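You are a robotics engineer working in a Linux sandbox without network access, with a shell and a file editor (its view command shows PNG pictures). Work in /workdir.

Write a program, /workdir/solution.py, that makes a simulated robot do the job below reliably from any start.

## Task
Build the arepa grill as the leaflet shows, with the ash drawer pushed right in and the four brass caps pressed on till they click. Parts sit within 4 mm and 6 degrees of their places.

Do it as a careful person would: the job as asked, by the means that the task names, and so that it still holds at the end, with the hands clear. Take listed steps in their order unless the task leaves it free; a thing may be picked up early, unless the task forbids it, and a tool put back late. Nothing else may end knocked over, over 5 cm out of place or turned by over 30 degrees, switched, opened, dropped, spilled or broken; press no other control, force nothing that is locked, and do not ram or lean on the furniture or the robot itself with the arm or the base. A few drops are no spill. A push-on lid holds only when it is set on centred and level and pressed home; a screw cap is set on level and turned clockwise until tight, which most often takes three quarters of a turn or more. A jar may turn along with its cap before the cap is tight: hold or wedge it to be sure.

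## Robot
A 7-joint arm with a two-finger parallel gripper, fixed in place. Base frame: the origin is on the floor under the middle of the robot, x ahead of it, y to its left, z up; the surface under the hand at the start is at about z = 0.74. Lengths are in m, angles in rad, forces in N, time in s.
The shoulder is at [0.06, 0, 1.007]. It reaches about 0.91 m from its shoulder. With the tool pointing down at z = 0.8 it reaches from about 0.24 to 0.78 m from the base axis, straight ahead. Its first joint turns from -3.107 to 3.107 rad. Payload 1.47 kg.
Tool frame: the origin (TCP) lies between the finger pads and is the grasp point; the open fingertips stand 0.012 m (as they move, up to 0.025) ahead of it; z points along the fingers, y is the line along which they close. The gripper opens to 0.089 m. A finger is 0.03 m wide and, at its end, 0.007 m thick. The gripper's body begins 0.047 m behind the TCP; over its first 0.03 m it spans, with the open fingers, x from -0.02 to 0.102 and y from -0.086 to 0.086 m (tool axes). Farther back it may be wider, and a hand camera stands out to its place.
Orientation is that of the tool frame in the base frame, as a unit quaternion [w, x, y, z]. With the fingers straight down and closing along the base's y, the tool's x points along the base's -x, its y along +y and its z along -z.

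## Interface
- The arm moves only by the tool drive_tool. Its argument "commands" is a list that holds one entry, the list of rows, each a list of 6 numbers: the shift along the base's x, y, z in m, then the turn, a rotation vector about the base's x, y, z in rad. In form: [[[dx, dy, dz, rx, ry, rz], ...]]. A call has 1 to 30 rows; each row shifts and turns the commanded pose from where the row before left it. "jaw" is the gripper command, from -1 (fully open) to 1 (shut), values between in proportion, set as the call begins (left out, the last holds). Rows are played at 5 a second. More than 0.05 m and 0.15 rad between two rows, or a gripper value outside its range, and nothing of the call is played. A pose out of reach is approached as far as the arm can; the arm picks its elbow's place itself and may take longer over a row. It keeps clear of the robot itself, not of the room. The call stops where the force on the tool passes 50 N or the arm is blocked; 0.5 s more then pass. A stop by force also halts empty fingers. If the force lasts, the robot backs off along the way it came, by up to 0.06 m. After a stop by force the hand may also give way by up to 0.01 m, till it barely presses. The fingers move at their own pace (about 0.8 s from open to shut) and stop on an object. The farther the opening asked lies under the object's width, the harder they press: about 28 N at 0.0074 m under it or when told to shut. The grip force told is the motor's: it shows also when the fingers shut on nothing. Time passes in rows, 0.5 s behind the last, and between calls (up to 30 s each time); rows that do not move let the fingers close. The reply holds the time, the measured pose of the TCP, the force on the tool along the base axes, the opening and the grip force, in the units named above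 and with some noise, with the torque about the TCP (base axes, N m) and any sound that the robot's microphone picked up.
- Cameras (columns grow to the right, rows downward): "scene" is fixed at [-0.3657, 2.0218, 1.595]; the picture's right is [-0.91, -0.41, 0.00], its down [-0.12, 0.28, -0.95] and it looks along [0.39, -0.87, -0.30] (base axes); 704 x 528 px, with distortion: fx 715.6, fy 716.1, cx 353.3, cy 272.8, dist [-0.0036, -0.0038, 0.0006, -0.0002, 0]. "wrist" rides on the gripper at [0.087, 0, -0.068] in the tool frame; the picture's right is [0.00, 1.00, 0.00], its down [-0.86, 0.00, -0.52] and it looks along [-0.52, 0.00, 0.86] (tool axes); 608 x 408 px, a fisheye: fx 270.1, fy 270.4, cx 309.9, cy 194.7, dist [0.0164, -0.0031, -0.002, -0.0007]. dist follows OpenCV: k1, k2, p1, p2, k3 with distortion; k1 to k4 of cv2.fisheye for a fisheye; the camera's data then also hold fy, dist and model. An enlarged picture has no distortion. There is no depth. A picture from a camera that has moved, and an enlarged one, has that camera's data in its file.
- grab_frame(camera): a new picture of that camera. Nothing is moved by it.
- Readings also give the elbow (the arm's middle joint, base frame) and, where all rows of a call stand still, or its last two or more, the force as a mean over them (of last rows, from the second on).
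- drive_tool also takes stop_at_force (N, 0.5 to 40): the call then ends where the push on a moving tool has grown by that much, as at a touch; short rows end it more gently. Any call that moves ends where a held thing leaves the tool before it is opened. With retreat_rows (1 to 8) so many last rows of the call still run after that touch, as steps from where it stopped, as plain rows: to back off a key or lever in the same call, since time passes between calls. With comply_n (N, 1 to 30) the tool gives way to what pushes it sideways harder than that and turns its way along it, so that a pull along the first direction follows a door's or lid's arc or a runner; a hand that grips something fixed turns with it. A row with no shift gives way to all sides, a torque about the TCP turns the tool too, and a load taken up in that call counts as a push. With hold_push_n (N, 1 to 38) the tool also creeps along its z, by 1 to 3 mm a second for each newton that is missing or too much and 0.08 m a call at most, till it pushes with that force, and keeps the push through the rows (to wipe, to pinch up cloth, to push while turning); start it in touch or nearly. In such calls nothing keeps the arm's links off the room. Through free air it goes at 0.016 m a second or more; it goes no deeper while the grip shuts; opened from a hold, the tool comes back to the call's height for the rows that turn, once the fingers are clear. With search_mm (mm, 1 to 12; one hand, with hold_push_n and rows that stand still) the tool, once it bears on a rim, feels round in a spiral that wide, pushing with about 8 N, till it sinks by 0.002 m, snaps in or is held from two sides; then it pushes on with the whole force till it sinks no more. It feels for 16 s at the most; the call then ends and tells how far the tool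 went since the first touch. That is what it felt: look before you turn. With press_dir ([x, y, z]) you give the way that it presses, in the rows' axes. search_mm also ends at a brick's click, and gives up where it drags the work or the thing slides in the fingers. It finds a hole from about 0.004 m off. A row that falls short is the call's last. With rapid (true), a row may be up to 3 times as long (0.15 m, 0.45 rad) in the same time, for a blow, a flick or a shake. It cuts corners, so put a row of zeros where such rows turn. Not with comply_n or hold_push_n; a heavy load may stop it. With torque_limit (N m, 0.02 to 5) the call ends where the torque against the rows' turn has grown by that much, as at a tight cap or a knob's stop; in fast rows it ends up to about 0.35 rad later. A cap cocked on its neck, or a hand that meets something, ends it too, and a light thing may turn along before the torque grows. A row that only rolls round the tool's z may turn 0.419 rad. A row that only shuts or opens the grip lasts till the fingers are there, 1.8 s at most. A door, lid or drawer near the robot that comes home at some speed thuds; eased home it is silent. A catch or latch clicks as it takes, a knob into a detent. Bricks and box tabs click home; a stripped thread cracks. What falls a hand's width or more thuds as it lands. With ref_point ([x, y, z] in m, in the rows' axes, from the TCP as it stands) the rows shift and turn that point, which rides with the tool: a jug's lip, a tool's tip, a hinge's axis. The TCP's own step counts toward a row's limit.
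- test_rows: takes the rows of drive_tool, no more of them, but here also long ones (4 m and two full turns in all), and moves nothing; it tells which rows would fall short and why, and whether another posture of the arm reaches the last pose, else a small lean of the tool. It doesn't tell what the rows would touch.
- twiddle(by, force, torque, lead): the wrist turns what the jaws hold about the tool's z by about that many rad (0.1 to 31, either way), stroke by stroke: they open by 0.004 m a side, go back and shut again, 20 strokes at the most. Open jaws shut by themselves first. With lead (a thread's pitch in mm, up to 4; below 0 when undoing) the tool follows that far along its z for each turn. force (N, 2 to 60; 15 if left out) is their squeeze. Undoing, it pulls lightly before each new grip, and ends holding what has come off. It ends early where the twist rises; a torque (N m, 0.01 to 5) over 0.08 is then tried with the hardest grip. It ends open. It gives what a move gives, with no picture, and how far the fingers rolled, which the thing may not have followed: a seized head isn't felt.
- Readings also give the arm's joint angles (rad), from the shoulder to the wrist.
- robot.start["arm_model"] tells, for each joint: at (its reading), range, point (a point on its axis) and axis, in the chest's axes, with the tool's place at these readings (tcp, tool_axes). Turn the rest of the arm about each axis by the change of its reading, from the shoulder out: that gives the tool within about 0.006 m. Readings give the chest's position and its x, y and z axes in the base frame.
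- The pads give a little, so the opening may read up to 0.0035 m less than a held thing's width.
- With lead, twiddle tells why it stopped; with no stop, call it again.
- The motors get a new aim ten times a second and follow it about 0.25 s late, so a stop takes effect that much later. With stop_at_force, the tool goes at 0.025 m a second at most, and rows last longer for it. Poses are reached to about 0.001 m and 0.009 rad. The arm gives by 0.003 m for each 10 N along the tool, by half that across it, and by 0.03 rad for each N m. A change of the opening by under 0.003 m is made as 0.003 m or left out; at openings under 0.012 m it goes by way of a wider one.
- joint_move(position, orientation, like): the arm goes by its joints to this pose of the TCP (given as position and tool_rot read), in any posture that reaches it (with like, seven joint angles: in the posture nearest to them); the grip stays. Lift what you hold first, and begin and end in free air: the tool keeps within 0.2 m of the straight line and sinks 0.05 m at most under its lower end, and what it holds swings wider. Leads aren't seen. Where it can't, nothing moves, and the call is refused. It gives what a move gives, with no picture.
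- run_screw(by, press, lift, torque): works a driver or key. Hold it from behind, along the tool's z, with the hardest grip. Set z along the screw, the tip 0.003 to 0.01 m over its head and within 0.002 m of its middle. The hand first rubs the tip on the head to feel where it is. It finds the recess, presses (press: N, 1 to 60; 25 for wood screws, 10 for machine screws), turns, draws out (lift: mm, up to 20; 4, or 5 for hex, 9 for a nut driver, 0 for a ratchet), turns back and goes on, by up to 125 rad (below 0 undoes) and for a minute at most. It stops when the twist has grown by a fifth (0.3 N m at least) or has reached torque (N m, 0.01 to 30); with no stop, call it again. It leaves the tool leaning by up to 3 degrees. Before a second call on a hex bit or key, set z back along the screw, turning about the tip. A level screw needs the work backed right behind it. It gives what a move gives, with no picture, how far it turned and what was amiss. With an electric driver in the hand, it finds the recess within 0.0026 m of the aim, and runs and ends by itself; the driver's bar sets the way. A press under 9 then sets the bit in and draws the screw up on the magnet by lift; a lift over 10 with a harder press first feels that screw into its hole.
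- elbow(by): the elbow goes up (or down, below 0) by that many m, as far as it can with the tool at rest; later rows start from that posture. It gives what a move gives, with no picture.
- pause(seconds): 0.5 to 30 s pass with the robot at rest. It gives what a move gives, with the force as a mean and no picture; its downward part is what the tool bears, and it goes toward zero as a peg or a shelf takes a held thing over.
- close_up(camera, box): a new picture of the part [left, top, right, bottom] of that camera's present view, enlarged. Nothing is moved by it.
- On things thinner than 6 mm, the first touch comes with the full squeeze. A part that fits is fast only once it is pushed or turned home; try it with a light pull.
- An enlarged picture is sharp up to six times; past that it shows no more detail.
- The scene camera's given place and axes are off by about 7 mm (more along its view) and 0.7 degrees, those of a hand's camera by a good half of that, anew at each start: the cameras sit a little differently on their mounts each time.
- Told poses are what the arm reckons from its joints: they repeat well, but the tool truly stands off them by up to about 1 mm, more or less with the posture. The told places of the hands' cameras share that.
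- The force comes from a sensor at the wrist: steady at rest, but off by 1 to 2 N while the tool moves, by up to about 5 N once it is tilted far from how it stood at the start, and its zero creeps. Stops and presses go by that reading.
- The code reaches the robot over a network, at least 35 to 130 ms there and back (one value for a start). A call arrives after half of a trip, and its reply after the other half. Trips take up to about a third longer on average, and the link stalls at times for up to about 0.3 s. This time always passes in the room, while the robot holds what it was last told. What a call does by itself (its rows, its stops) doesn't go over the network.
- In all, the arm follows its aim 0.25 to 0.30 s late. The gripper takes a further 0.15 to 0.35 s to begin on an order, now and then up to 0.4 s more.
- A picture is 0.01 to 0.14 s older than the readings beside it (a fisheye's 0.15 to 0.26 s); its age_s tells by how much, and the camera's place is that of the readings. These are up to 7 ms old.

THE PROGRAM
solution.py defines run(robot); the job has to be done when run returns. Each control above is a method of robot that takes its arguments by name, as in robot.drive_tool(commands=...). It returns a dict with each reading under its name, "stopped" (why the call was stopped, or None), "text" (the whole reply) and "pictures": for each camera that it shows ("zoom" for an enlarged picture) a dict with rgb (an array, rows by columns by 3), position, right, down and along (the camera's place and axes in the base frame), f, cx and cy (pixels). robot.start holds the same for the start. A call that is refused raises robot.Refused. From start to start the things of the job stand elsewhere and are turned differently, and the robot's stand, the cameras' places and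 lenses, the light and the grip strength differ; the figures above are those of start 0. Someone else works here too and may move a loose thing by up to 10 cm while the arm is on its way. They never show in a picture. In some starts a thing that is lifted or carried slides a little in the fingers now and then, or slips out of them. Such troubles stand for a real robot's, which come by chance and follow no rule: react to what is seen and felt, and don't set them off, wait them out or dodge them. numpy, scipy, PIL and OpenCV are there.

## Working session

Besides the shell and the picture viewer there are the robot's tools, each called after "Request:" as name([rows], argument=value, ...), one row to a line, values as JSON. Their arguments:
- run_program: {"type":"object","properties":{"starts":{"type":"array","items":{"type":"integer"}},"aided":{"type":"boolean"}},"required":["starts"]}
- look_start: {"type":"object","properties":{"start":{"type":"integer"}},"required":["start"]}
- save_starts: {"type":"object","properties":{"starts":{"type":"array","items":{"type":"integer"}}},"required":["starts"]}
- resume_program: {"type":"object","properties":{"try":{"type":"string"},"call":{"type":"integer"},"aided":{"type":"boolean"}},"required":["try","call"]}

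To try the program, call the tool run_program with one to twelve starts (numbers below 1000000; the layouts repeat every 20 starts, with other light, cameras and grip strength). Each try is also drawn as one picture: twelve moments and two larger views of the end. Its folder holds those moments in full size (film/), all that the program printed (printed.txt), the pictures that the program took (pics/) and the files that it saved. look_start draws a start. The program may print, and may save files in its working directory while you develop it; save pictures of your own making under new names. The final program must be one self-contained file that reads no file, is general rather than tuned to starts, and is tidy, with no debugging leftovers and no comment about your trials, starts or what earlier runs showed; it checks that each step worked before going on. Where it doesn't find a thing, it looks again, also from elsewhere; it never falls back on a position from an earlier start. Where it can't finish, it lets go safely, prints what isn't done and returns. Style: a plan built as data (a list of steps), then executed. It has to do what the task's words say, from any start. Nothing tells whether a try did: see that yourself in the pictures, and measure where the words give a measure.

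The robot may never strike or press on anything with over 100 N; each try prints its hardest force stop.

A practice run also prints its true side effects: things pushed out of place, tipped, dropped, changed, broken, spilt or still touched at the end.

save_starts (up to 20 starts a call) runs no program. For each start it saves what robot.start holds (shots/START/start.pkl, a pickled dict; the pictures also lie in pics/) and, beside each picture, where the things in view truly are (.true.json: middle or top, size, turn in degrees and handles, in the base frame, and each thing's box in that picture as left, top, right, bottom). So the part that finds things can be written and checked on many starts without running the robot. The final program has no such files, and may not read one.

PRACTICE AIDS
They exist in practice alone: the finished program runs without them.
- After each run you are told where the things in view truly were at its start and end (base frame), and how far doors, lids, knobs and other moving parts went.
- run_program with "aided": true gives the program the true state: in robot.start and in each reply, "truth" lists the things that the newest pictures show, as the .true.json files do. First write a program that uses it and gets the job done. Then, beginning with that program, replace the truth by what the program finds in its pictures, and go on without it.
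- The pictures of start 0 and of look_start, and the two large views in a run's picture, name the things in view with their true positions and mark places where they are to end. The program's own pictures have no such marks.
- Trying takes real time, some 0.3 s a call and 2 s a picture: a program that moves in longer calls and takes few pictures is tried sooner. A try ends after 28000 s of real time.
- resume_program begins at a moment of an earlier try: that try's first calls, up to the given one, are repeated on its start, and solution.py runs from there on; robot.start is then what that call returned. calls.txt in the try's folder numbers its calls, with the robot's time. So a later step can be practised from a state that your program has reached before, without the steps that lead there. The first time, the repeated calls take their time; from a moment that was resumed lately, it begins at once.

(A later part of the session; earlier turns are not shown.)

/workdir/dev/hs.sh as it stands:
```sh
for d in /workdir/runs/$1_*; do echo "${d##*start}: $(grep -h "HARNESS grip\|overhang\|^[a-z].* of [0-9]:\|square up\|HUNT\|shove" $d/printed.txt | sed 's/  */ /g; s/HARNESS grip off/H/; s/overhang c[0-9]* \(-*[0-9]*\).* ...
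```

```bash
cd /workdir && ls && wc -l src/*.py && sh dev/hs.sh 031
```

```text
__pycache__
data
dev
mk.sh
mont.py
pics
runs
shots
show.py
solution.py
src
start0
   179 src/10_geom.py
   145 src/20_models.py
   221 src/30_vision.py
   151 src/35_bench.py
   249 src/37_search.py
   205 src/40_arm.py
   537 src/45_scene.py
   771 src/50_job.py
  2458 total
205:  H -11 7 9; H 1 6 10; arm was stopped on its way; HUNT; HUNT; P did not go into the rack; HUNT; HUNT; HUNT;
207:  HUNT; H 6 4 11; P is not seen in its place; HUNT; HUNT; H 14 4 -10;SLID; sq c329; o-3; o0;
208:  HUNT; H -11 3 14;JAM; sq c375; o-14; o-7; P slipped out of the fingers; HUNT; H 8 1 9;SLID; sq c435; o-3; o1; H 17 3 7;SLID; sq c470; o-10; o1; H 8 8 6;SLID; sq c505; o-2; o0;
209:  H 14 5 13;JAM; sq c161; o-34; o-1; H 17 5 -7;JAM; sq c241; o-14; o0;
212:  H -14 3 -9; P is not seen in the fingers; sq c218; o20; o-1; H -4 8 -12;SLID; sq c251; o-3; o0; H -18 3 5;JAM; sq c290; o-13; o-7;JAM; sq c310; o-2; o-1;JAM; sq c329; o-2; o-2;SLID; HUNT; HUNT; HUNT;P 2 of 2: a pose is out of reach;P 2 of 2: a pose is out of reach;P 2 of 2: a pose is out of reach; HUNT; HUNT;
213:  HUNT; arm was stopped on its way; HUNT; shove; HUNT; shove; HUNT; shove; HUNT; arm was stopped on its way; HUNT; fingers did not close on the part; HUNT; fingers did not close on the part; HUNT; P was not found; HUNT; fingers did not close on the part; HUNT; fingers did not close on the part; HUNT; P was not found; HUNT; fingers did not close on the part;
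215:  arm was stopped on its way; HUNT; H 2 11 -13;SLID; sq c305; o-4; o0;
218:  H -15 6 -0;JAM; sq c219; o14; o0; H 7 11 3;JAM; sq c277;SLID; sq c279;SLID; sq c281;SLID; HUNT;JAM;JAM;JAM; HUNT;
```

```bash
cd /workdir && cat src/50_job.py
```

```text
# -------------------------------------------------------------------------------------- the job

BENCH_HEIGHT = 0.74
CRUISE = 0.165
DRAWER_PUSH = grips((0, -93.3, 5), [-90], 0, 0, (-18,))[0].pose


def spreads(*rows):
    """Expected shifts (millimetres) and turns (degrees) of a thing: the usual ones, then wider ones."""
    return np.array(rows) * np.repeat([MM, DEG], 3)


FROM_ABOVE = spreads([7, 7, 0, 0, 0, 3.5], [16, 16, 0, 0, 0, 8])
UNDERFOOT = spreads([2.5, 2.5, 0, 0, 0, 1.2], [8, 8, 0, 0, 0, 4])
FROM_BEFORE = spreads([2.5, 0, 0, 0, 0, 1.2], [8, 8, 0, 0, 0, 4])
LYING = spreads([4, 4, 1, 0, 0, 2], [12, 12, 1, 0, 0, 6])
STANDING = spreads([3, 3, 0.7, 1.2, 0.7, 1.5], [5, 5, 3, 3, 2, 3])
CRADLED = spreads([0.8, 1.5, 0.3, 0, 0, 0.3], [2, 3, 1, 0.5, 0, 1])
IN_HAND = spreads([1.2, 0.7, 1.5, 0.7, 0.6, 0.7], [1.2, 0.7, 9, 0.7, 0.6, 0.7],
                  [4, 0.7, 4, 1, 3, 1], [9, 0.7, 9, 1, 9, 1])
SLID, HINGED = spreads([1.5, 0.7, 4, 0.7, 3, 0.7], [1.5, 2, 2, 4, 1.5, 1])
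AT_REST = {"post": STANDING, "side panel": STANDING, "end panel": STANDING, "bar": CRADLED,
           "drawer": LYING, "grate": LYING, "cap": LYING * [1, 1, 1, 0, 0, 0]}
SEARCH_PLACES = np.array(list(itertools.product((0.42, 0.68), (-0.5, -0.25, 0, 0.25, 0.5))))


def berth(part):
    """How far above other things a part is carried: a tall one may hang lower than is thought."""
    return (45 if part.name in TALL_PARTS else 20) * MM


def lies_in(pose, seat):
    distance, angle = apart(pose, seat)
    return distance < 4 * MM and angle < 5 * DEG


def between_rails(pose):
    """Whether the drawer, so posed in the base, can be pushed the rest of its way."""
    aside, out, above = np.abs(pose - DRAWER_SEAT)[:3, 3]
    return aside < 8 * MM and out < DRAWER_RUN - 10 * MM and above < 12 * MM and apart(pose, DRAWER_SEAT)[1] < 10 * DEG


class Builder:
    """Carries out the steps of the plan."""

    def __init__(self, robot):
        self.arm, self.scene = Arm(robot), Scene(BENCH_HEIGHT)
        self.base, self.fitted = None, []
        # What can go wrong in a step. The last three come of a picture that shows nothing to go by.
        self.mishaps = (Trouble, robot.Refused, ValueError, IndexError, cv2.error)
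        # The part that is being dealt with, its grip, where it was and what carried it, and its seat in the base.
        self.part = self.held_by = self.taken_from = self.taken_off = self.seat = None
        self.astray = False

    # ------------------------------------------------------------------------------ getting about

    def raised(self, tool, clearance=CRUISE):
        """The pose, lifted till the hand is so far above the bench."""
        lowest = arm_points(tool, self.arm.opening)[0][:, 2].min()
        return pulled_in(shift(z=max(self.scene.height + clearance - lowest, 0)) @ tool)

    def detour(self, goal):
        """Poses by which a small held part goes round other things, among which it would be hard to get at
        if it fell."""
        held, direct = self.held, self.arm.poses_through([goal], 0.5)
        if not held or held.shape.radius > 70 * MM:
            return []
        grasp = held.local @ shift(*held.shape.middle)
        corners = over_bare_bench(self.scene, held.middle(), (goal @ grasp)[:3, 3], without=[held])
        run, low = np.cumsum(np.linalg.norm(np.diff(corners, axis=0), axis=1)), min(self.arm.aim[2, 3], goal[2, 3])
        tools = [direct[round(part / run[-1] * (len(direct) - 1))] for part in run[:-1]]
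        return [shift(*corner - (tool @ grasp)[:2, 3], low - tool[2, 3]) @ tool
                for corner, tool in zip(corners[1:], tools)]

    def crossing(self, goal):
        """Poses that lead from above the tool to above a goal. The empty hand goes over the whole kit; a
        part is carried no higher than the things on its way demand."""
        arm, scene, held = self.arm, self.scene, self.held
        poses = arm.poses_through([*self.detour(goal), goal], 0.6 if held else 0.9)
        poses = np.array([pulled_in(pose) for pose in poses])
        relief = cv2.dilate(scene.relief(without=[held]), disc(20 * MM))
        floor = relief + berth(held) if held else np.maximum(relief + 20 * MM, CRUISE)
        load = apply(held.local, held.shape.skin(8 * MM)) if held else np.zeros((0, 3))
        ways = [np.vstack([arm_points(pose, arm.opening)[0], apply(pose, load)]) for pose in poses]
        lacking = np.array([(scene.height + values_at(floor, way) - way[:, 2]).max() for way in ways])
        lacking[[0, -1]] = np.maximum(lacking[[0, -1]], 0)
        least = poses[:, 2, 3] + lacking
        arch = np.minimum(np.maximum.accumulate(least), np.maximum.accumulate(least[::-1])[::-1])
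        count = np.arange(len(arch))
        poses[:, 2, 3] = (arch - 25 * MM * np.maximum(np.abs(count - count[:, None]) - 1, 0)).max(axis=1)
        return [pulled_in(pose) for pose in poses]

    def travel(self, goal, opening=None):
        """Rises, crosses the bench, and comes down to a pose."""
        arm = self.arm
        if arm.cramped or arm.twisted and not self.held:
            self.unfold()
        if self.held:
            opening = None
            arm.lift_elbow()
        if opening is not None and abs(opening - arm.opening) > 2 * MM:
            arm.move(self.raised(arm.aim))
        arm.move(*self.crossing(goal), goal, pace=0.9 if self.held else 1.0, opening=opening)

    def unfold(self):
        """Rises well clear of the bench, bit by bit if a joint is at its end, and gives the arm its plainest
        posture."""
        arm = self.arm
        for _ in range(30):
            with suppress(OutOfReach):
                arm.move(self.raised(arm.aim), self.raised(arm.aim, 0.34 if self.held else 0.28))
                out = bearing(arm.pose)
                return arm.unfold(hand(apply(flat(*SHOULDER[:2], self.scene.height, out), [0.44, 0, 0.35]), out))
            arm.lift_elbow()
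        raise Trouble("the arm cannot rise")

    def vantage(self, pose, height):
        """A pose from which the camera looks down on a place; the more steeply, the farther out it is."""
        out = bearing(pose)
        lean = np.interp(np.linalg.norm(pose[:2, 3] - SHOULDER[:2]), [0.33, 0.5], [0, CAMERA_SLANT])
        spot = apply(flat(*pose[:2, 3], self.scene.height, out), [-0.02 - 0.09 * lean, 0, height])
        return self.raised(hand(spot, out, lean))

    def three_sides(self, place):
        """Poses from which the camera looks down on a place from three sides."""
        out = np.linalg.norm(place[:2] - SHOULDER[:2])
        middle = flat(*SHOULDER[:2], 0, bearing(shift(*place))) @ shift(x=np.clip(out, 0.47, 0.7))
        offsets = (0, 0.11), (-0.1 if out > 0.6 else 0.1, 0), (0, -0.11)
        return [self.vantage(middle @ shift(*offset), 0.24) for offset in offsets]

    def standpoint(self, part, tool):
        """Where to look at a part from, with the fingers drawn back to this pose: a panel is hard to judge edge-on."""
        sides = [shift(z=12 * MM) @ tool @ shift(y=y) for y in (-40 * MM, 40 * MM) if part.name in PANELS]
        sides = [side for side in sides if self.scene.room(side, self.held_by.opening, self.scene.solids()) > 0]
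        return min(filter(within_reach, sides), key=lambda side: abs(stretch(side) - 0.4), default=tool)

    # ------------------------------------------------------------------------------------ looking

    def sight(self, thing, view, choices, pivot=None):
        """Fits a thing, with all that it carries, to a view; tells how surely it is there, if at all."""
        shape, others = self.scene.group_shape(thing), self.scene.solids(without=self.scene.group(thing))
        best, gain = Fit(thing.pose, 0.0, 0), 0.14 if thing is self.held else 0.07
        for spread in choices:
            if best.support < PLAINLY_SEEN:
                found = fit(shape, thing.pose, [view], spread, others, pivot)
                best = found if found.support > best.support + gain else best
        if best.support > thing.least_support:
            thing.pose = best.pose
            return best.support
        return 0.0

    def close_up(self, thing, margin=8):
        return self.arm.look_at(np.vstack([other.corners() for other in self.scene.group(thing)]), margin)

    def sight_part(self, part):
        """Whether a part is seen from here, about where it should be."""
        if part.carrier is None:
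            return self.sight(part, self.close_up(part), LYING, level_axes(part.shape, part.pose))
        return self.sight(part, self.close_up(part), AT_REST[part.name])

    def glance(self, thing, turns=(0,)):
        """Whether a thing lies on the bench about where it was, after one of the turns, as seen from here."""
        view, last, found = self.close_up(thing, 14), thing.pose, []
        for angle in turns:
            thing.pose = last @ turn(z=angle * DEG)
            found.append((self.sight(thing, view, FROM_ABOVE, level_axes(thing.shape, thing.pose)), thing.pose))
        support, thing.pose = max(found, key=lambda pair: pair[0])
        return support > 0

    def inspect(self, thing, turns=(0,)):
        """The same, as seen from right above it."""
        self.travel(self.vantage(thing.pose, 0.26 if thing is self.base and self.fitted else 0.22), FULL_OPENING)
        return self.glance(thing, turns)

    def tour(self, stations, look):
        """The views that look gives at each of the stations, from the nearer end on."""
        views, nearer_last = [], apart(self.arm.pose, stations[-1])[0] < apart(self.arm.pose, stations[0])[0]
        for station in stations[::-1] if nearer_last else stations:
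            self.travel(station, FULL_OPENING)
            views.append(look())
        return views

    def scan(self):
        """Views of the whole bench from above."""
        stations = [hand((0.52, y, self.scene.height + 0.37), 0, CAMERA_SLANT) for y in np.linspace(0.44, -0.44, 5)]
        return self.tour(stations, self.arm.look)

    def locate(self, thing, turns=(0,)):
        """Finds a thing on the bench: where it was, else round about, else anywhere."""
        last, others = thing.pose, self.scene.solids(without=self.scene.group(thing))
        if self.inspect(thing, turns):
            return
        if thing.name in RESTS:
            return self.hunt(thing)
        for look_round in (lambda: [self.arm.look()], self.scan):
            found = Bench(look_round(), self.scene.height).find(thing.name, self.scene.group_shape(thing), others)
            for thing.pose in sorted(found[:4], key=lambda pose: apart(pose, last)[0] > 0.15)[:3]:
                if self.inspect(thing, LOOKALIKES.get(thing.name, [0])):
                    return
        thing.pose = last
        raise Trouble(f"the {thing.name} was not found")

    def finds_round(self, finder, place, guesses):
        """What may be a lost part round a place, each seen closely, the likeliest first."""
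        for finds in finder.likeliest(self.tour(self.three_sides(place), self.arm.look), place, guesses):
            middle = apply(finds[0].pose, finder.shape.middle)
            around = middle + (finder.shape.radius + 20 * MM) * box(1, 1, 0)
            yield finder.surest(finds, self.tour(self.three_sides(middle), lambda: self.arm.look_at(around)))

    def hunt(self, part, guesses=()):
        """Finds a part that has fallen or been moved, however it lies: round where it was, else farther off.
        A doubtful find ends the search only as long as no grip on the part has failed."""
        finder, last = Finder(self.scene, part), part.middle()[:2]
        farther = [place for place in SEARCH_PLACES if values_at(self.scene.to_edge, place) > -50 * MM]
        best, least, plain = None, 0.52, False
        for place in last, *sorted(farther, key=lambda place: np.linalg.norm(place - last)):
            for find in self.finds_round(finder, place, [part.pose, *guesses]):
                score = find.support + find.merit - (0 if place is last else 0.15)
                if find.support > 0.35 and score > least:
                    best, least, plain = find, score, find.support + find.merit > 0.8
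                if plain:
                    break
            if plain or best and place is last and not part.failed_grips.total():
                break
        if not best:
            raise Trouble(f"the {part.name} was not found")
        sunk = max(self.scene.height - apply(best.pose, part.shape.corners)[:, 2].min(), 0)
        part.carrier, part.local, part.least_support = None, shift(z=sunk) @ best.pose, min(SEEN, best.support - 0.15)

    def look_round_base(self):
        """Makes sure of where the base is, and of the loose parts near it."""
        self.locate(self.base)
        near = [part for part in self.scene.named("grate", "cap", "drawer")
                if part.carrier is None and apart(part.pose, self.base.pose)[0] < 0.3]
        for part in [part for part in near if not self.glance(part)]:
            self.locate(part)

    def calibrate(self):
        """Learns how the camera sits on the hand, and, by touch, how high the bench is."""
        arm, base, views = self.arm, self.base, []
        out = bearing(base.pose)
        for yaw, lean in ((-90 * DEG, 0), (0, 0), (90 * DEG, 0), (0, CAMERA_SLANT)):
            spot = apply(flat(*base.pose[:3, 3], out + yaw), [-0.02 - 0.04 * lean, 0, 0.22 - 0.05 * lean])
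            self.travel(pulled_in(hand(spot, out + yaw, lean)), FULL_OPENING)
            views.append(self.close_up(base, 14))
        _, base.pose, support = fit_mount(views, base.shape, base.pose)
        if support < SEEN:
            raise Trouble("the base is not where it was")
        touch = hand(apply(base.pose, [0, 0, PLATE_TOP * MM + fingertip(0)]), out)
        self.travel(shift(z=15 * MM) @ touch, 0.0)
        untouched = arm.feel(shift(z=-7 * MM) @ touch, 4, stride=1.5 * MM)
        error = arm.pose[2, 3] - touch[2, 3]
        arm.move(shift(z=40 * MM) @ touch)
        if untouched or abs(error) > 6 * MM:
            raise Trouble("the base was not felt where it was seen")
        self.scene.height += error
        arm.mount_error, base.pose, _ = fit_mount(views, base.shape, shift(z=error) @ base.pose)

    def survey(self):
        """Finds all the parts, and what else is on the bench."""
        scene = self.scene = Scene(self.scene.height)

        def add(name):
            for pose in bench.find(name, loaded_shape(name, PACKED.get(name, ())), scene.solids()):
                thing = Thing(name, pose)
                scene.things += [thing, *(Thing(part, pose @ place, thing) for part, place in PACKED.get(name, ()))]
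                return thing
            raise Trouble(f"the {name} was not found")

        views = self.scan()
        bench = Bench(views, scene.height)
        self.base = add("base")
        self.calibrate()
        for view in views:
            view.pose = view.told @ self.arm.mount_error
        bench = Bench(views, scene.height)
        found = [add(name) for name in ("rack", "grate", "drawer", "holder")]
< truncated lines 279-473 >
                self.astray = True
                self.put_down(self.resting_place(part))
            elif self.by_faces:
                self.square_up()
        if self.astray:
            self.hunt(part, [self.taken_from] + ([] if self.seat is None else [self.base.pose @ self.seat]))
            self.astray = False

    # ----------------------------------------------------------------------------------- the base

    def clear_way(self, route):
        """Moves loose parts out of the way of the base, of the drawer, and of the hand."""
        swept, beside = working_area(route)
        for part in self.scene.named("grate", "cap"):
            needed = swept | beside if part.name == "cap" else swept
            if part.carrier is None and (self.scene.cover([part]) & needed).any():
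                move = first_move(self.scene, part, swept | beside, lambda spot: True)
                if not move:
                    self.shove(part)
                    raise Trouble(f"the {part.name} could not be lifted out of the way")
                self.shift_part(part, move)

    def drag(self, sense, leg):
        """Draws the base along a leg of its route, as far as one grip allows."""
        arm, base, scene = self.arm, self.base, self.scene
        others, way = scene.solids(without=scene.group(base)), unit(leg[-1][:3, 3] - leg[0][:3, 3])

        def merit(grip):
            tools = [pose @ grip.pose for pose in leg]
            free = list(itertools.takewhile(lambda tool: usable(scene, grip.opening, tool, others, 0), tools))
            lever = 0 if sense else np.cross(way, tools[0][:3, 3] - leg[0][:3, 3])[2]
            roll = max(abs(wrist_roll(tool)) for tool in tools)
            return len(free) - 20 * abs(lever) - 0.1 * roll - 10 * base.failed_grips[id(grip)], grip, free

        options = [merit(grip) for grip in rib_grips(sense)
                   if usable(scene, grip.opening, base.pose @ grip.entry, scene.solids(), 0)]
        _, grip, tools = max(options, key=lambda option: option[0], default=(0, None, []))
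        if len(tools) < 3:
            raise Trouble("the base cannot be gripped")
        self.travel(base.pose @ grip.entry @ BACK_OFF, grip.opening)
        if not self.sight(base, self.close_up(base), UNDERFOOT):
            return
        self.reach_in(base.pose @ grip.entry)
        if not sense:
            self.pinch(grip)
            tools.append(shift(*7 * MM * unit(tools[-1][:3, 3] - tools[-3][:3, 3])) @ tools[-1])
        try:
            pressed = [shift(z=-2 * MM * abs(sense)) @ tool for tool in tools]
            arm.feel(pressed[0], 35)
            for first in range(1, len(pressed), 5):
                some = pressed[first:first + 5]
                rows = [step_between(*pair) / 2 for pair in zip([arm.aim, *some], some) for _ in range(2)]
                if not arm.drive(rows, stop_at_force=35) or sense and abs(arm.torque[2]) < 0.15:
                    break
            else:
                arm.drive([STILL] * 3)
        finally:
            moved = arm.pose @ inv(grip.pose)
            base.pose = flat(*moved[:2, 3], scene.height, yaw_of(moved))
            if sense:
                arm.feel(arm.aim @ inv(grip.pose) @ grip.entry, 15)
            self.open_and_leave(grip)
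        distance, angle = apart(base.pose, leg[0])
        if distance < 6 * MM and angle < 2 * DEG:
            base.failed_grips[id(grip)] += 1
            raise Trouble("the base did not follow")

    def place_base(self):
        """Brings the base to where the arm can work all round it, and clears the drawer's lane."""
        for number in range(1, 13):
            self.look_round_base()
            legs = base_route(self.scene, reluctance=0.5 * number)
            self.clear_way([self.base.pose, *(pose for _, leg in legs for pose in leg)])
            if not legs:
                return
            self.drag(*legs[0])
        raise Trouble("the base could not be brought into place")

    def clear_lane(self):
        self.look_round_base()
        self.clear_way([self.base.pose])

    # ---------------------------------------------------------------------------- fitting a part

    def at(self, seat, out=0.0, height=0.0):
        """The tool's pose that holds the part so far out of, and above, its seat."""
        return self.holding(self.base.pose @ shift(y=-out, z=height) @ seat)

    def short_of(self, seat):
        """How far the part still is from its seat, along the base's axes."""
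        return (inv(self.base.pose) @ self.part.pose)[:3, 3] - seat[:3, 3]

    def line_up(self, seat, out, height):
        """Carries the held part to a pose off its seat, and sights it and the grill there."""
        part, base = self.held, self.base
        self.travel(pulled_in(self.at(seat, out, height)))
        around = np.vstack([apply(base.pose @ seat, part.shape.corners), part.corners()])
        view = self.arm.look_at(np.vstack([around + side for side in box(25, 25, 0) * MM]))
        self.check_hold(view)
        if not self.sight(base, view, FROM_BEFORE if out else UNDERFOOT, pivot=shift(*seat[:3, 3])):
            self.locate(base)
            raise Trouble("the base is not where it was")

    def lower_in(self, seat):
        """Lowers the held part into its seat, and lets go once it is felt to be there."""
        arm, part, mouth = self.arm, self.held, KINDS[self.held.name].mouth
        self.line_up(seat, 0, mouth + berth(part))
        slid, swing = apart(part.local, inv(self.held_by.pose))
        if self.by_faces and (slid > 6 * MM or swing > 2.5 * DEG):
            raise Trouble(f"the {part.name} has slid in the fingers")
        arm.settle(pulled_in(self.at(seat, height=mouth + berth(part) - 10 * MM)))
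        easing = ((10 * MM, 4 * MM), (-10 * MM, 2 * MM)) if part.name in PANELS else ()
        if all(arm.feel(self.at(seat, height=mouth + above), 4, stride) for above, stride in easing):
            arm.feel(self.at(seat, height=-6 * MM), 10, stride=4 * MM)
        self.check_grip()
        short = self.short_of(seat)[2]
        if short > KINDS[part.name].play:
            arm.feel(shift(z=max(mouth - short, 0) + 15 * MM) @ arm.aim, 30)
            raise Trouble(f"the {part.name} did not go down")
        self.let_go(self.base)
        if not self.seen_seated():
            self.look_again("is not seen in its place")
        part.local = seat

    def slide_in(self, seat):
        """Sets the drawer down before the grill, and runs it in between the rails."""
        arm = self.arm
        self.line_up(seat, DRAWER_RUN + 10 * MM, 100 * MM)
        arm.lift_elbow()
        arm.move(self.at(seat, DRAWER_RUN + 10 * MM, 30 * MM), pace=0.7)
        arm.settle(self.at(seat, DRAWER_RUN, 15 * MM))
        arm.feel(self.at(seat, DRAWER_RUN, 1 * MM), 4)
        arm.feel(self.at(seat, 6 * MM, 1 * MM), 10)
        self.check_grip()
        if -self.short_of(seat)[1] > KINDS["drawer"].play:
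            arm.feel(self.at(seat, DRAWER_RUN + 10 * MM, 2 * MM), 30)
            raise Trouble("the drawer did not go in")
        self.let_go(self.base)

    def push(self, contact, way, run, force, done):
        """Pushes with shut fingers, from so far before the pose where they should meet resistance, deeper and
        deeper till done holds for how far before it they are; tells whether it came to that."""
        arm, start = self.arm, shift(*-run * way) @ contact
        if apart(arm.aim, start @ BACK_OFF)[0] > 60 * MM:
            self.travel(start @ BACK_OFF, 0.0)
        arm.move(start @ BACK_OFF, opening=0.0, pace=0.5)
        arm.move(start, pace=0.4)
        for depth in 10 * MM, 20 * MM, 32 * MM:
            arm.feel(shift(*depth * way) @ contact, force, stride=2 * MM)
            home = done((contact[:3, 3] - arm.pose[:3, 3]) @ way)
            if home:
                break
        arm.move(start, start @ BACK_OFF, pace=0.4)
        return home

    def push_drawer(self):
        """Pushes the drawer right in; if it seems to stop short, once more after a look at the base from above."""
        for _ in range(2):
            contact, run = self.base.pose @ self.seat @ DRAWER_PUSH, 25 * MM - self.short_of(self.seat)[1]
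            if self.push(contact, self.base.pose[:3, 1], run, 10, lambda short: short < 4 * MM) and self.seen_seated():
                return
            self.locate(self.base)
        self.look_again("did not go right in")

    def press_cap(self):
        contact = hand(apply(self.base.pose @ self.seat, [0, 0, CAP_TOP * MM + fingertip(0)]), heading(self.arm.aim))
        if not self.push(contact, np.array([0, 0, -1.0]), 12 * MM, 40, lambda short: "snap" in self.arm.sounds):
            self.look_again("did not click")

    def look_again(self, fault):
        """Reports a fault of the part that is being fitted, and sees to it that the part is looked for."""
        self.astray = True
        self.locate(self.base)
        raise Trouble(f"the {self.part.name} {fault}")

    def spares(self, name):
        """The parts of that name that are still to be fitted: one that is being dealt with, then the nearest."""
        return sorted((part for part in self.scene.named(name) if part not in self.fitted),
                      key=lambda part: (part is not self.part, np.linalg.norm(part.pose[:2, 3] - SHOULDER[:2])))

    def fetch(self, name, goals):
        """Takes a spare part with a grip that also serves at one of the goals; lays it more handily first,
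        if need be."""
        scene, choices, kept_free = self.scene, KINDS[name].grips, working_area([self.base.pose])[1]
        bend = STRAINED if name in (*PANELS, "drawer") else WELL_BENT
        for _ in range(5):
            for part in self.spares(name):
                choice = choose_grip(scene, part, choices, goals, bend=bend)
                if choice:
                    self.seat = inv(self.base.pose) @ choice[1]
                    self.take(part, choice[0])
                    if apart(part.local, inv(choice[0].pose))[1] > 3 * DEG:
                        choice = choose_grip(scene, part, self.present_grip(), goals, bend=bend)
                        self.seat = choice and inv(self.base.pose) @ choice[1]
                        if not choice:
                            raise Trouble(f"the {name} hangs askew")
                    return
                move = first_move(scene, part, kept_free,
                                  lambda spot: choose_grip(scene, part, choices, goals, spot, bend))
                if move:
                    self.shift_part(part, move)
                    break
            else:
                loose = [part for part in self.spares(name) if part.carrier is None]
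                if not loose:
                    break
                self.shove(loose[0])
        raise Trouble(f"there is no grip for the {name}")

    def seen_seated(self):
        """Whether the part is seen to sit in its seat."""
        part = self.part
        part.carrier, part.local = self.base, self.seat
        if self.arm.opening < self.held_by.width:
            self.arm.grip(self.held_by.opening)
        self.arm.settle(self.standpoint(part, self.arm.aim))
        return self.sight_part(part) and lies_in(part.local, self.seat)

    def mount(self, name, seat, way, finish):
        """Brings a part to its seat in the given way, unless it has been found there after trouble, and finishes it."""
        seats, found_in = [seat @ turn(z=angle * DEG) for angle in KINDS[name].turns], []
        if not self.held and self.part in self.spares(name):
            pose = inv(self.base.pose) @ self.part.pose
            found_in = [seat for seat in seats if lies_in(pose, seat) or name == "drawer" and between_rails(pose)]
        if found_in:
            self.seat = found_in[0]
        else:
            if not self.held:
                self.fetch(name, [self.base.pose @ seat for seat in seats])
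            way(self, self.seat)
        if finish:
            finish(self)
        self.part.carrier, self.part.local = self.base, self.seat
        self.fitted.append(self.part)

    def withdraw(self):
        """Takes the hand clear of the grill, and looks it over from above."""
        self.locate(self.base)

    def give_up(self):
        """Puts back what is held, and takes the hand out of the way."""
        with suppress(*self.mishaps):
            if self.held and not self.lost_hold:
                self.put_down(self.taken_from, self.taken_off)
        with suppress(*self.mishaps):
            self.arm.grip(min(self.arm.opening + 20 * MM, FULL_OPENING))
            self.arm.move(self.raised(self.arm.aim, 0.25), pace=0.5)

    def attempt(self, step):
        """Carries out a step, and tries again after trouble till the same one keeps coming up; tells
        whether it was done."""
        troubles, self.scene.caution = Counter(), 1.0
        while max(troubles.values(), default=0) < 5 and troubles.total() < 15:
            try:
                self.recover()
                step.action(self, *step.arguments)
                return True
            except self.mishaps as trouble:
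                print(f"{step.title}: {trouble}")
                troubles[str(trouble)] += 1
        return False


Step = namedtuple("Step", "title action arguments", defaults=[()])
POST_FOOT = SOCKET_TOP - TENON
CORNERS = [(x, y) for y in (SOCKET_Y, -SOCKET_Y) for x in (-SOCKET_X, SOCKET_X)]


def mounting(name, places, way, finish=None):
    """The steps that fit a part in each of the places."""
    return [Step(f"{name} {number} of {len(places)}", Builder.mount, (name, part_pose(*place), way, finish))
            for number, place in enumerate(places, 1)]


PLAN = [
    Step("unfolding the arm", Builder.unfold),
    Step("finding the parts", Builder.survey),
    Step("base", Builder.place_base),
    *mounting("post", [(x, y, POST_FOOT) for x, y in CORNERS], Builder.lower_in),
    *mounting("side panel", [(0, y, SOCKET_TOP) for y in (SOCKET_Y, -SOCKET_Y)], Builder.lower_in),
    *mounting("end panel", [(x, 0, SOCKET_TOP, 90) for x in (-SOCKET_X, SOCKET_X)], Builder.lower_in),
    Step("clearing the drawer's lane", Builder.clear_lane),
    *mounting("drawer", [(0, STOP_Y - 2.5 - DRAWER_BACK, PLATE_TOP)], Builder.slide_in, Builder.push_drawer),
    *mounting("grate", [(0, 0, SOCKET_TOP + LEDGE_TOP)], Builder.lower_in),
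    *mounting("bar", [(x, 0, SOCKET_TOP + NOTCH_FLOOR + 5) for x in NOTCHES], Builder.lower_in),
    *mounting("cap", [(x, y, POST_FOOT + POST_TOP) for x, y in CORNERS], Builder.lower_in, Builder.press_cap),
    Step("withdrawing", Builder.withdraw),
]


def run(robot):
    """Goes through the plan; where a step cannot be done, lets go and tells what is left."""
    builder = Builder(robot)
    for number, step in enumerate(PLAN):
        if not builder.attempt(step):
            builder.give_up()
            print("Not done:", ", ".join(step.title for step in PLAN[number:]))
            return
```

```bash
cd /workdir && sed -n 276,478p src/50_job.py
```

```text
            view.pose = view.told @ self.arm.mount_error
        bench = Bench(views, scene.height)
        found = [add(name) for name in ("rack", "grate", "drawer", "holder")]
        caps = bench.caps(scene.solids())[:4]
        if len(caps) < 4:
            raise Trouble("not all the caps were found")
        scene.things += [Thing("cap", pose) for pose in caps]
        top, clutter = bench.top_and_clutter(scene.solids())
        scene.to_edge, scene.to_clutter = distance_from(~top), distance_from(clutter)
        for thing in *found, self.base:
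            self.locate(thing, LOOKALIKES.get(thing.name, [0]))

    # ------------------------------------------------------------------------ taking and leaving

    def reach_in(self, tool):
        """Brings the open fingers from just behind a pose to it."""
        self.arm.settle(tool @ BACK_OFF)
        if not self.arm.feel(tool, 8):
            self.arm.move(tool @ BACK_OFF, pace=0.4)
            raise Trouble("the fingers met something")

    def pinch(self, grip):
        self.arm.grip(0)
        if not 0.4 * grip.width < self.arm.opening or abs(self.arm.opening - grip.width) > 4 * MM:
            self.open_and_leave(grip)
            raise Trouble("the fingers did not close on the part")

    def open_and_leave(self, grip):
        self.arm.grip(min(max(grip.opening, self.arm.opening + 4 * MM), FULL_OPENING))
        self.arm.move(pulled_in(self.arm.aim @ BACK_OFF), pace=0.4)

    @property
    def held(self):
        return self.part if self.part and self.part.carrier is self.arm else None

    @property
    def lost_hold(self):
        return self.held is not None and self.arm.opening < 0.4 * self.held_by.width

    @property
    def by_faces(self):
        """Whether a panel is held by its faces, between which it can slide and swing."""
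        return self.held.name in PANELS and self.held_by.width < 4 * MM

    def take(self, part, grip):
        """Picks a part up. A grip that fails is less likely to be chosen again."""
        arm, carrier = self.arm, part.carrier
        self.part, self.held_by, self.taken_from, self.taken_off = part, grip, part.pose, carrier
        part.failed_grips[id(grip)] += 2
        self.travel(self.standpoint(part, part.pose @ grip.entry @ BACK_OFF), grip.opening)
        if not self.sight_part(part):
            self.astray = True
            raise Trouble(f"the {part.name} was not where it had been")
        self.taken_from, self.astray = part.pose, carrier is None
        self.reach_in(part.pose @ grip.entry)
        if grip.entry is not grip.pose:
            arm.feel(arm.aim @ shift(z=2 * MM), 4, stride=1 * MM)
        self.pinch(grip)
        part.carrier, part.local, part.least_support = arm, inv(grip.entry), SEEN
        arm.sounds, self.astray = "", False
        dangles = part.name == "side panel" and grip.width > 4 * MM and tilt_of(part.pose) > 10 * DEG
        if not arm.feel(shift(z=0.12 if dangles else KINDS[part.name].lift) @ arm.aim, 30) and not self.lost_hold:
            arm.feel(self.holding(self.taken_from), 10)
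            self.let_go(carrier)
            raise Trouble(f"the {part.name} did not come free")
        part.failed_grips[id(grip)] -= 2
        self.check_grip()
        if dangles:
            self.sight_swing()

    def sight_swing(self):
        """Sees how far a side panel has swung down on the tooth by which it is held."""
        part = self.held
        view = self.arm.look_at(apply(part.pose, [0, 0, NOTCH_FLOOR * MM]) + box(0.1, 0.1, (-0.1, 0)))
        starts = [part.pose @ swung(angle * DEG) for angle in range(-120, 121, 10)]
        fits = [fit(part.shape, start, [view], HINGED, pivot=shift(z=NOTCH_FLOOR * MM))
                for start in starts if start[2, 2] > part.pose[2, 2] - 0.01]
        part.pose = max(fits, key=lambda found: found.support).pose
        self.check_hold(view)

    def present_grip(self):
        return [self.held_by._replace(pose=inv(self.held.local), entry=inv(self.held.local))]

    def let_go(self, carrier=None):
        self.held.hand_over(carrier)
        self.open_and_leave(self.held_by)

    def check_grip(self):
        if self.lost_hold:
            raise Trouble(f"the {self.held.name} slipped out of the fingers")

    def holding(self, pose):
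        """The tool's pose that gives the held part this pose."""
        return pose @ inv(self.held.local)

    def check_hold(self, view):
        """Sees how the part sits in the fingers. A tall one may have slid a good way down, and swung."""
        part, last = self.held, self.held.pose
        plumb = inv(last) @ hand(self.arm.pose[:3, 3], heading(self.arm.pose))
        support = self.sight(part, view, IN_HAND, pivot=plumb)
        if support < PLAINLY_SEEN and part.name in TALL_PARTS:
            starts = [last @ plumb @ shift(z=sag * MM) @ turn(y=swing * DEG) @ inv(plumb)
                      for sag, swing in itertools.product((0, 10, 20, 30), (0, 10, -10, 20, -20, 32, -32))]
            fits = [fit(part.shape, start, [view], SLID, self.scene.solids(without=[part]), plumb) for start in starts]
            best = max(fits, key=lambda found: found.support * min(found.samples / 50, 1))
            if best.support > max(support + 0.14, PLAINLY_SEEN) and best.samples > 40:
                part.pose, support = best.pose, best.support
        if not support:
            raise Trouble(f"the {part.name} is not seen in the fingers")

    def put_down(self, pose, carrier=None):
        """Lowers the held part into its packing, or else to a pose or till it bears on something, and lets go."""
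        self.travel(self.holding(shift(z=40 * MM) @ pose))
        if carrier:
            self.check_hold(self.close_up(self.held))
            self.arm.settle(self.holding(shift(z=25 * MM) @ pose))
        self.arm.feel(self.holding(shift(z=-4 * MM) @ pose), 4)
        self.check_grip()
        if carrier and self.held.pose[2, 3] > pose[2, 3] + 8 * MM:
            raise Trouble(f"the {self.held.name} did not go into the {carrier.name}")
        self.let_go(carrier)

    def square_up(self):
        """Stands a panel that is held by its faces on the bench, lets it settle between the fingers, sees
        where it ends, and grips it anew."""
        arm, scene, part, grip = self.arm, self.scene, self.held, self.held_by
        others, kept_free = scene.solids(without=[part]), working_area([self.base.pose])[1] | (scene.to_edge < 85 * MM)
        end = np.sign(grip.pose[0, 0]) * part.shape.corners[:, 0].max()
        near_end = face_grips([end / MM - np.sign(end) * 75], [25])[int(end < 0)].pose
        for spot in free_spots(scene, part, np.eye(4), kept_free):
            tools = self.holding(spot), spot @ grip.pose, spot @ near_end
            if all(handy(tool) and usable(scene, grip.opening, tool, others, 0.2) for tool in tools):
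                arm.move(self.raised(arm.aim, 0.27), pace=0.5)
                self.travel(shift(z=0.2) @ tools[0])
                arm.move(shift(z=75 * MM) @ tools[0], pace=0.5)
                arm.feel(shift(z=-12 * MM) @ tools[0], 4)
                arm.grip(9 * MM)
                arm.feel(tools[1], 4)
                for _ in range(2):
                    arm.feel(spot @ near_end, 4)
                    spot = spot @ shift(x=overhang(arm.look(), spot, end))
                arm.feel(spot @ grip.pose, 4)
                arm.grip(0)
                part.pose = spot
                self.check_grip()
                return arm.move(shift(z=30 * MM) @ arm.aim, pace=0.3)

    def shift_part(self, part, move):
        """Moves a part to a spot on the bench, and sees how it has come to lie."""
        turned_over, self.seat = part.name in PANELS or part.pose[2, :3] @ move.release[2, :3] < np.cos(30 * DEG), None
        self.take(part, move.grip)
        self.put_down(move.release, self.scene.named("rack")[0] if racked(part, move.spot) else None)
        part.pose = move.spot
        if turned_over or not self.inspect(part):
            self.astray = True
            self.recover()

    def shove(self, part):
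        """Moves a part that cannot be gripped to where there is more room, and sees how it has come to lie."""
        arm, (start, way) = self.arm, next(shoves(self.scene, part), (None, None))
        self.scene.caution = max(self.scene.caution - 1 / 3, 0)
        if start is None:
            raise Trouble(f"there is no grip for the {part.name}")
        self.part, self.taken_from, self.seat, self.astray = part, part.pose, None, True
        self.travel(start @ BACK_OFF, 0.0)
        self.reach_in(start)
        if lies_flat(part):
            arm.feel(shift(z=-14 * MM) @ start, 4, stride=1.5 * MM)
            rows = [STILL] * 3 + [np.r_[way, 0, 0, 0] / 20] * 20
            arm.drive(rows, hold_push_n=18, press_dir=[0, 0, -1])
            arm.aim = arm.pose
        else:
            arm.feel(shift(*way) @ arm.aim, 15 if part.name in PANELS else 8)
        part.pose = shift(*arm.pose[:2, 3] - start[:2, 3]) @ part.pose
        arm.move(shift(*-3 * MM * unit(way)) @ arm.aim @ BACK_OFF, pace=0.4)
        self.recover()
        moved = np.linalg.norm(part.middle() - apply(self.taken_from, part.shape.middle))
        part.failed_shoves = [] if moved > 8 * MM else [*part.failed_shoves, way]

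    def resting_place(self, part):
        """Where to let go of a held part: where it lay, or, if it does not stand by itself there, in a free spot."""
        if not self.taken_off and part.name not in PANELS:
            return self.taken_from
        spots = free_spots(self.scene, part, RESTS[part.name][-1], working_area([self.base.pose])[1])
        moves = moves_to(self.scene, part, part.pose, spots, self.present_grip())
        return next((move.release for move in moves), self.taken_from)

    def recover(self):
        """Puts down a part that is of no use as it is held, and looks for one that has gone astray."""
        part, grip = self.part, self.held_by
        if self.lost_hold:
            part.hand_over(None)
            self.astray = True
            self.arm.grip(grip.opening)
        elif self.held:
            part.failed_grips[id(grip)] += 2
            patience = 6 if self.by_faces else 4 if part.name in PANELS else 2
            if self.seat is None or part.failed_grips[id(grip)] > patience:
                self.astray = True
                self.put_down(self.resting_place(part))
            elif self.by_faces:
                self.square_up()
        if self.astray:
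```

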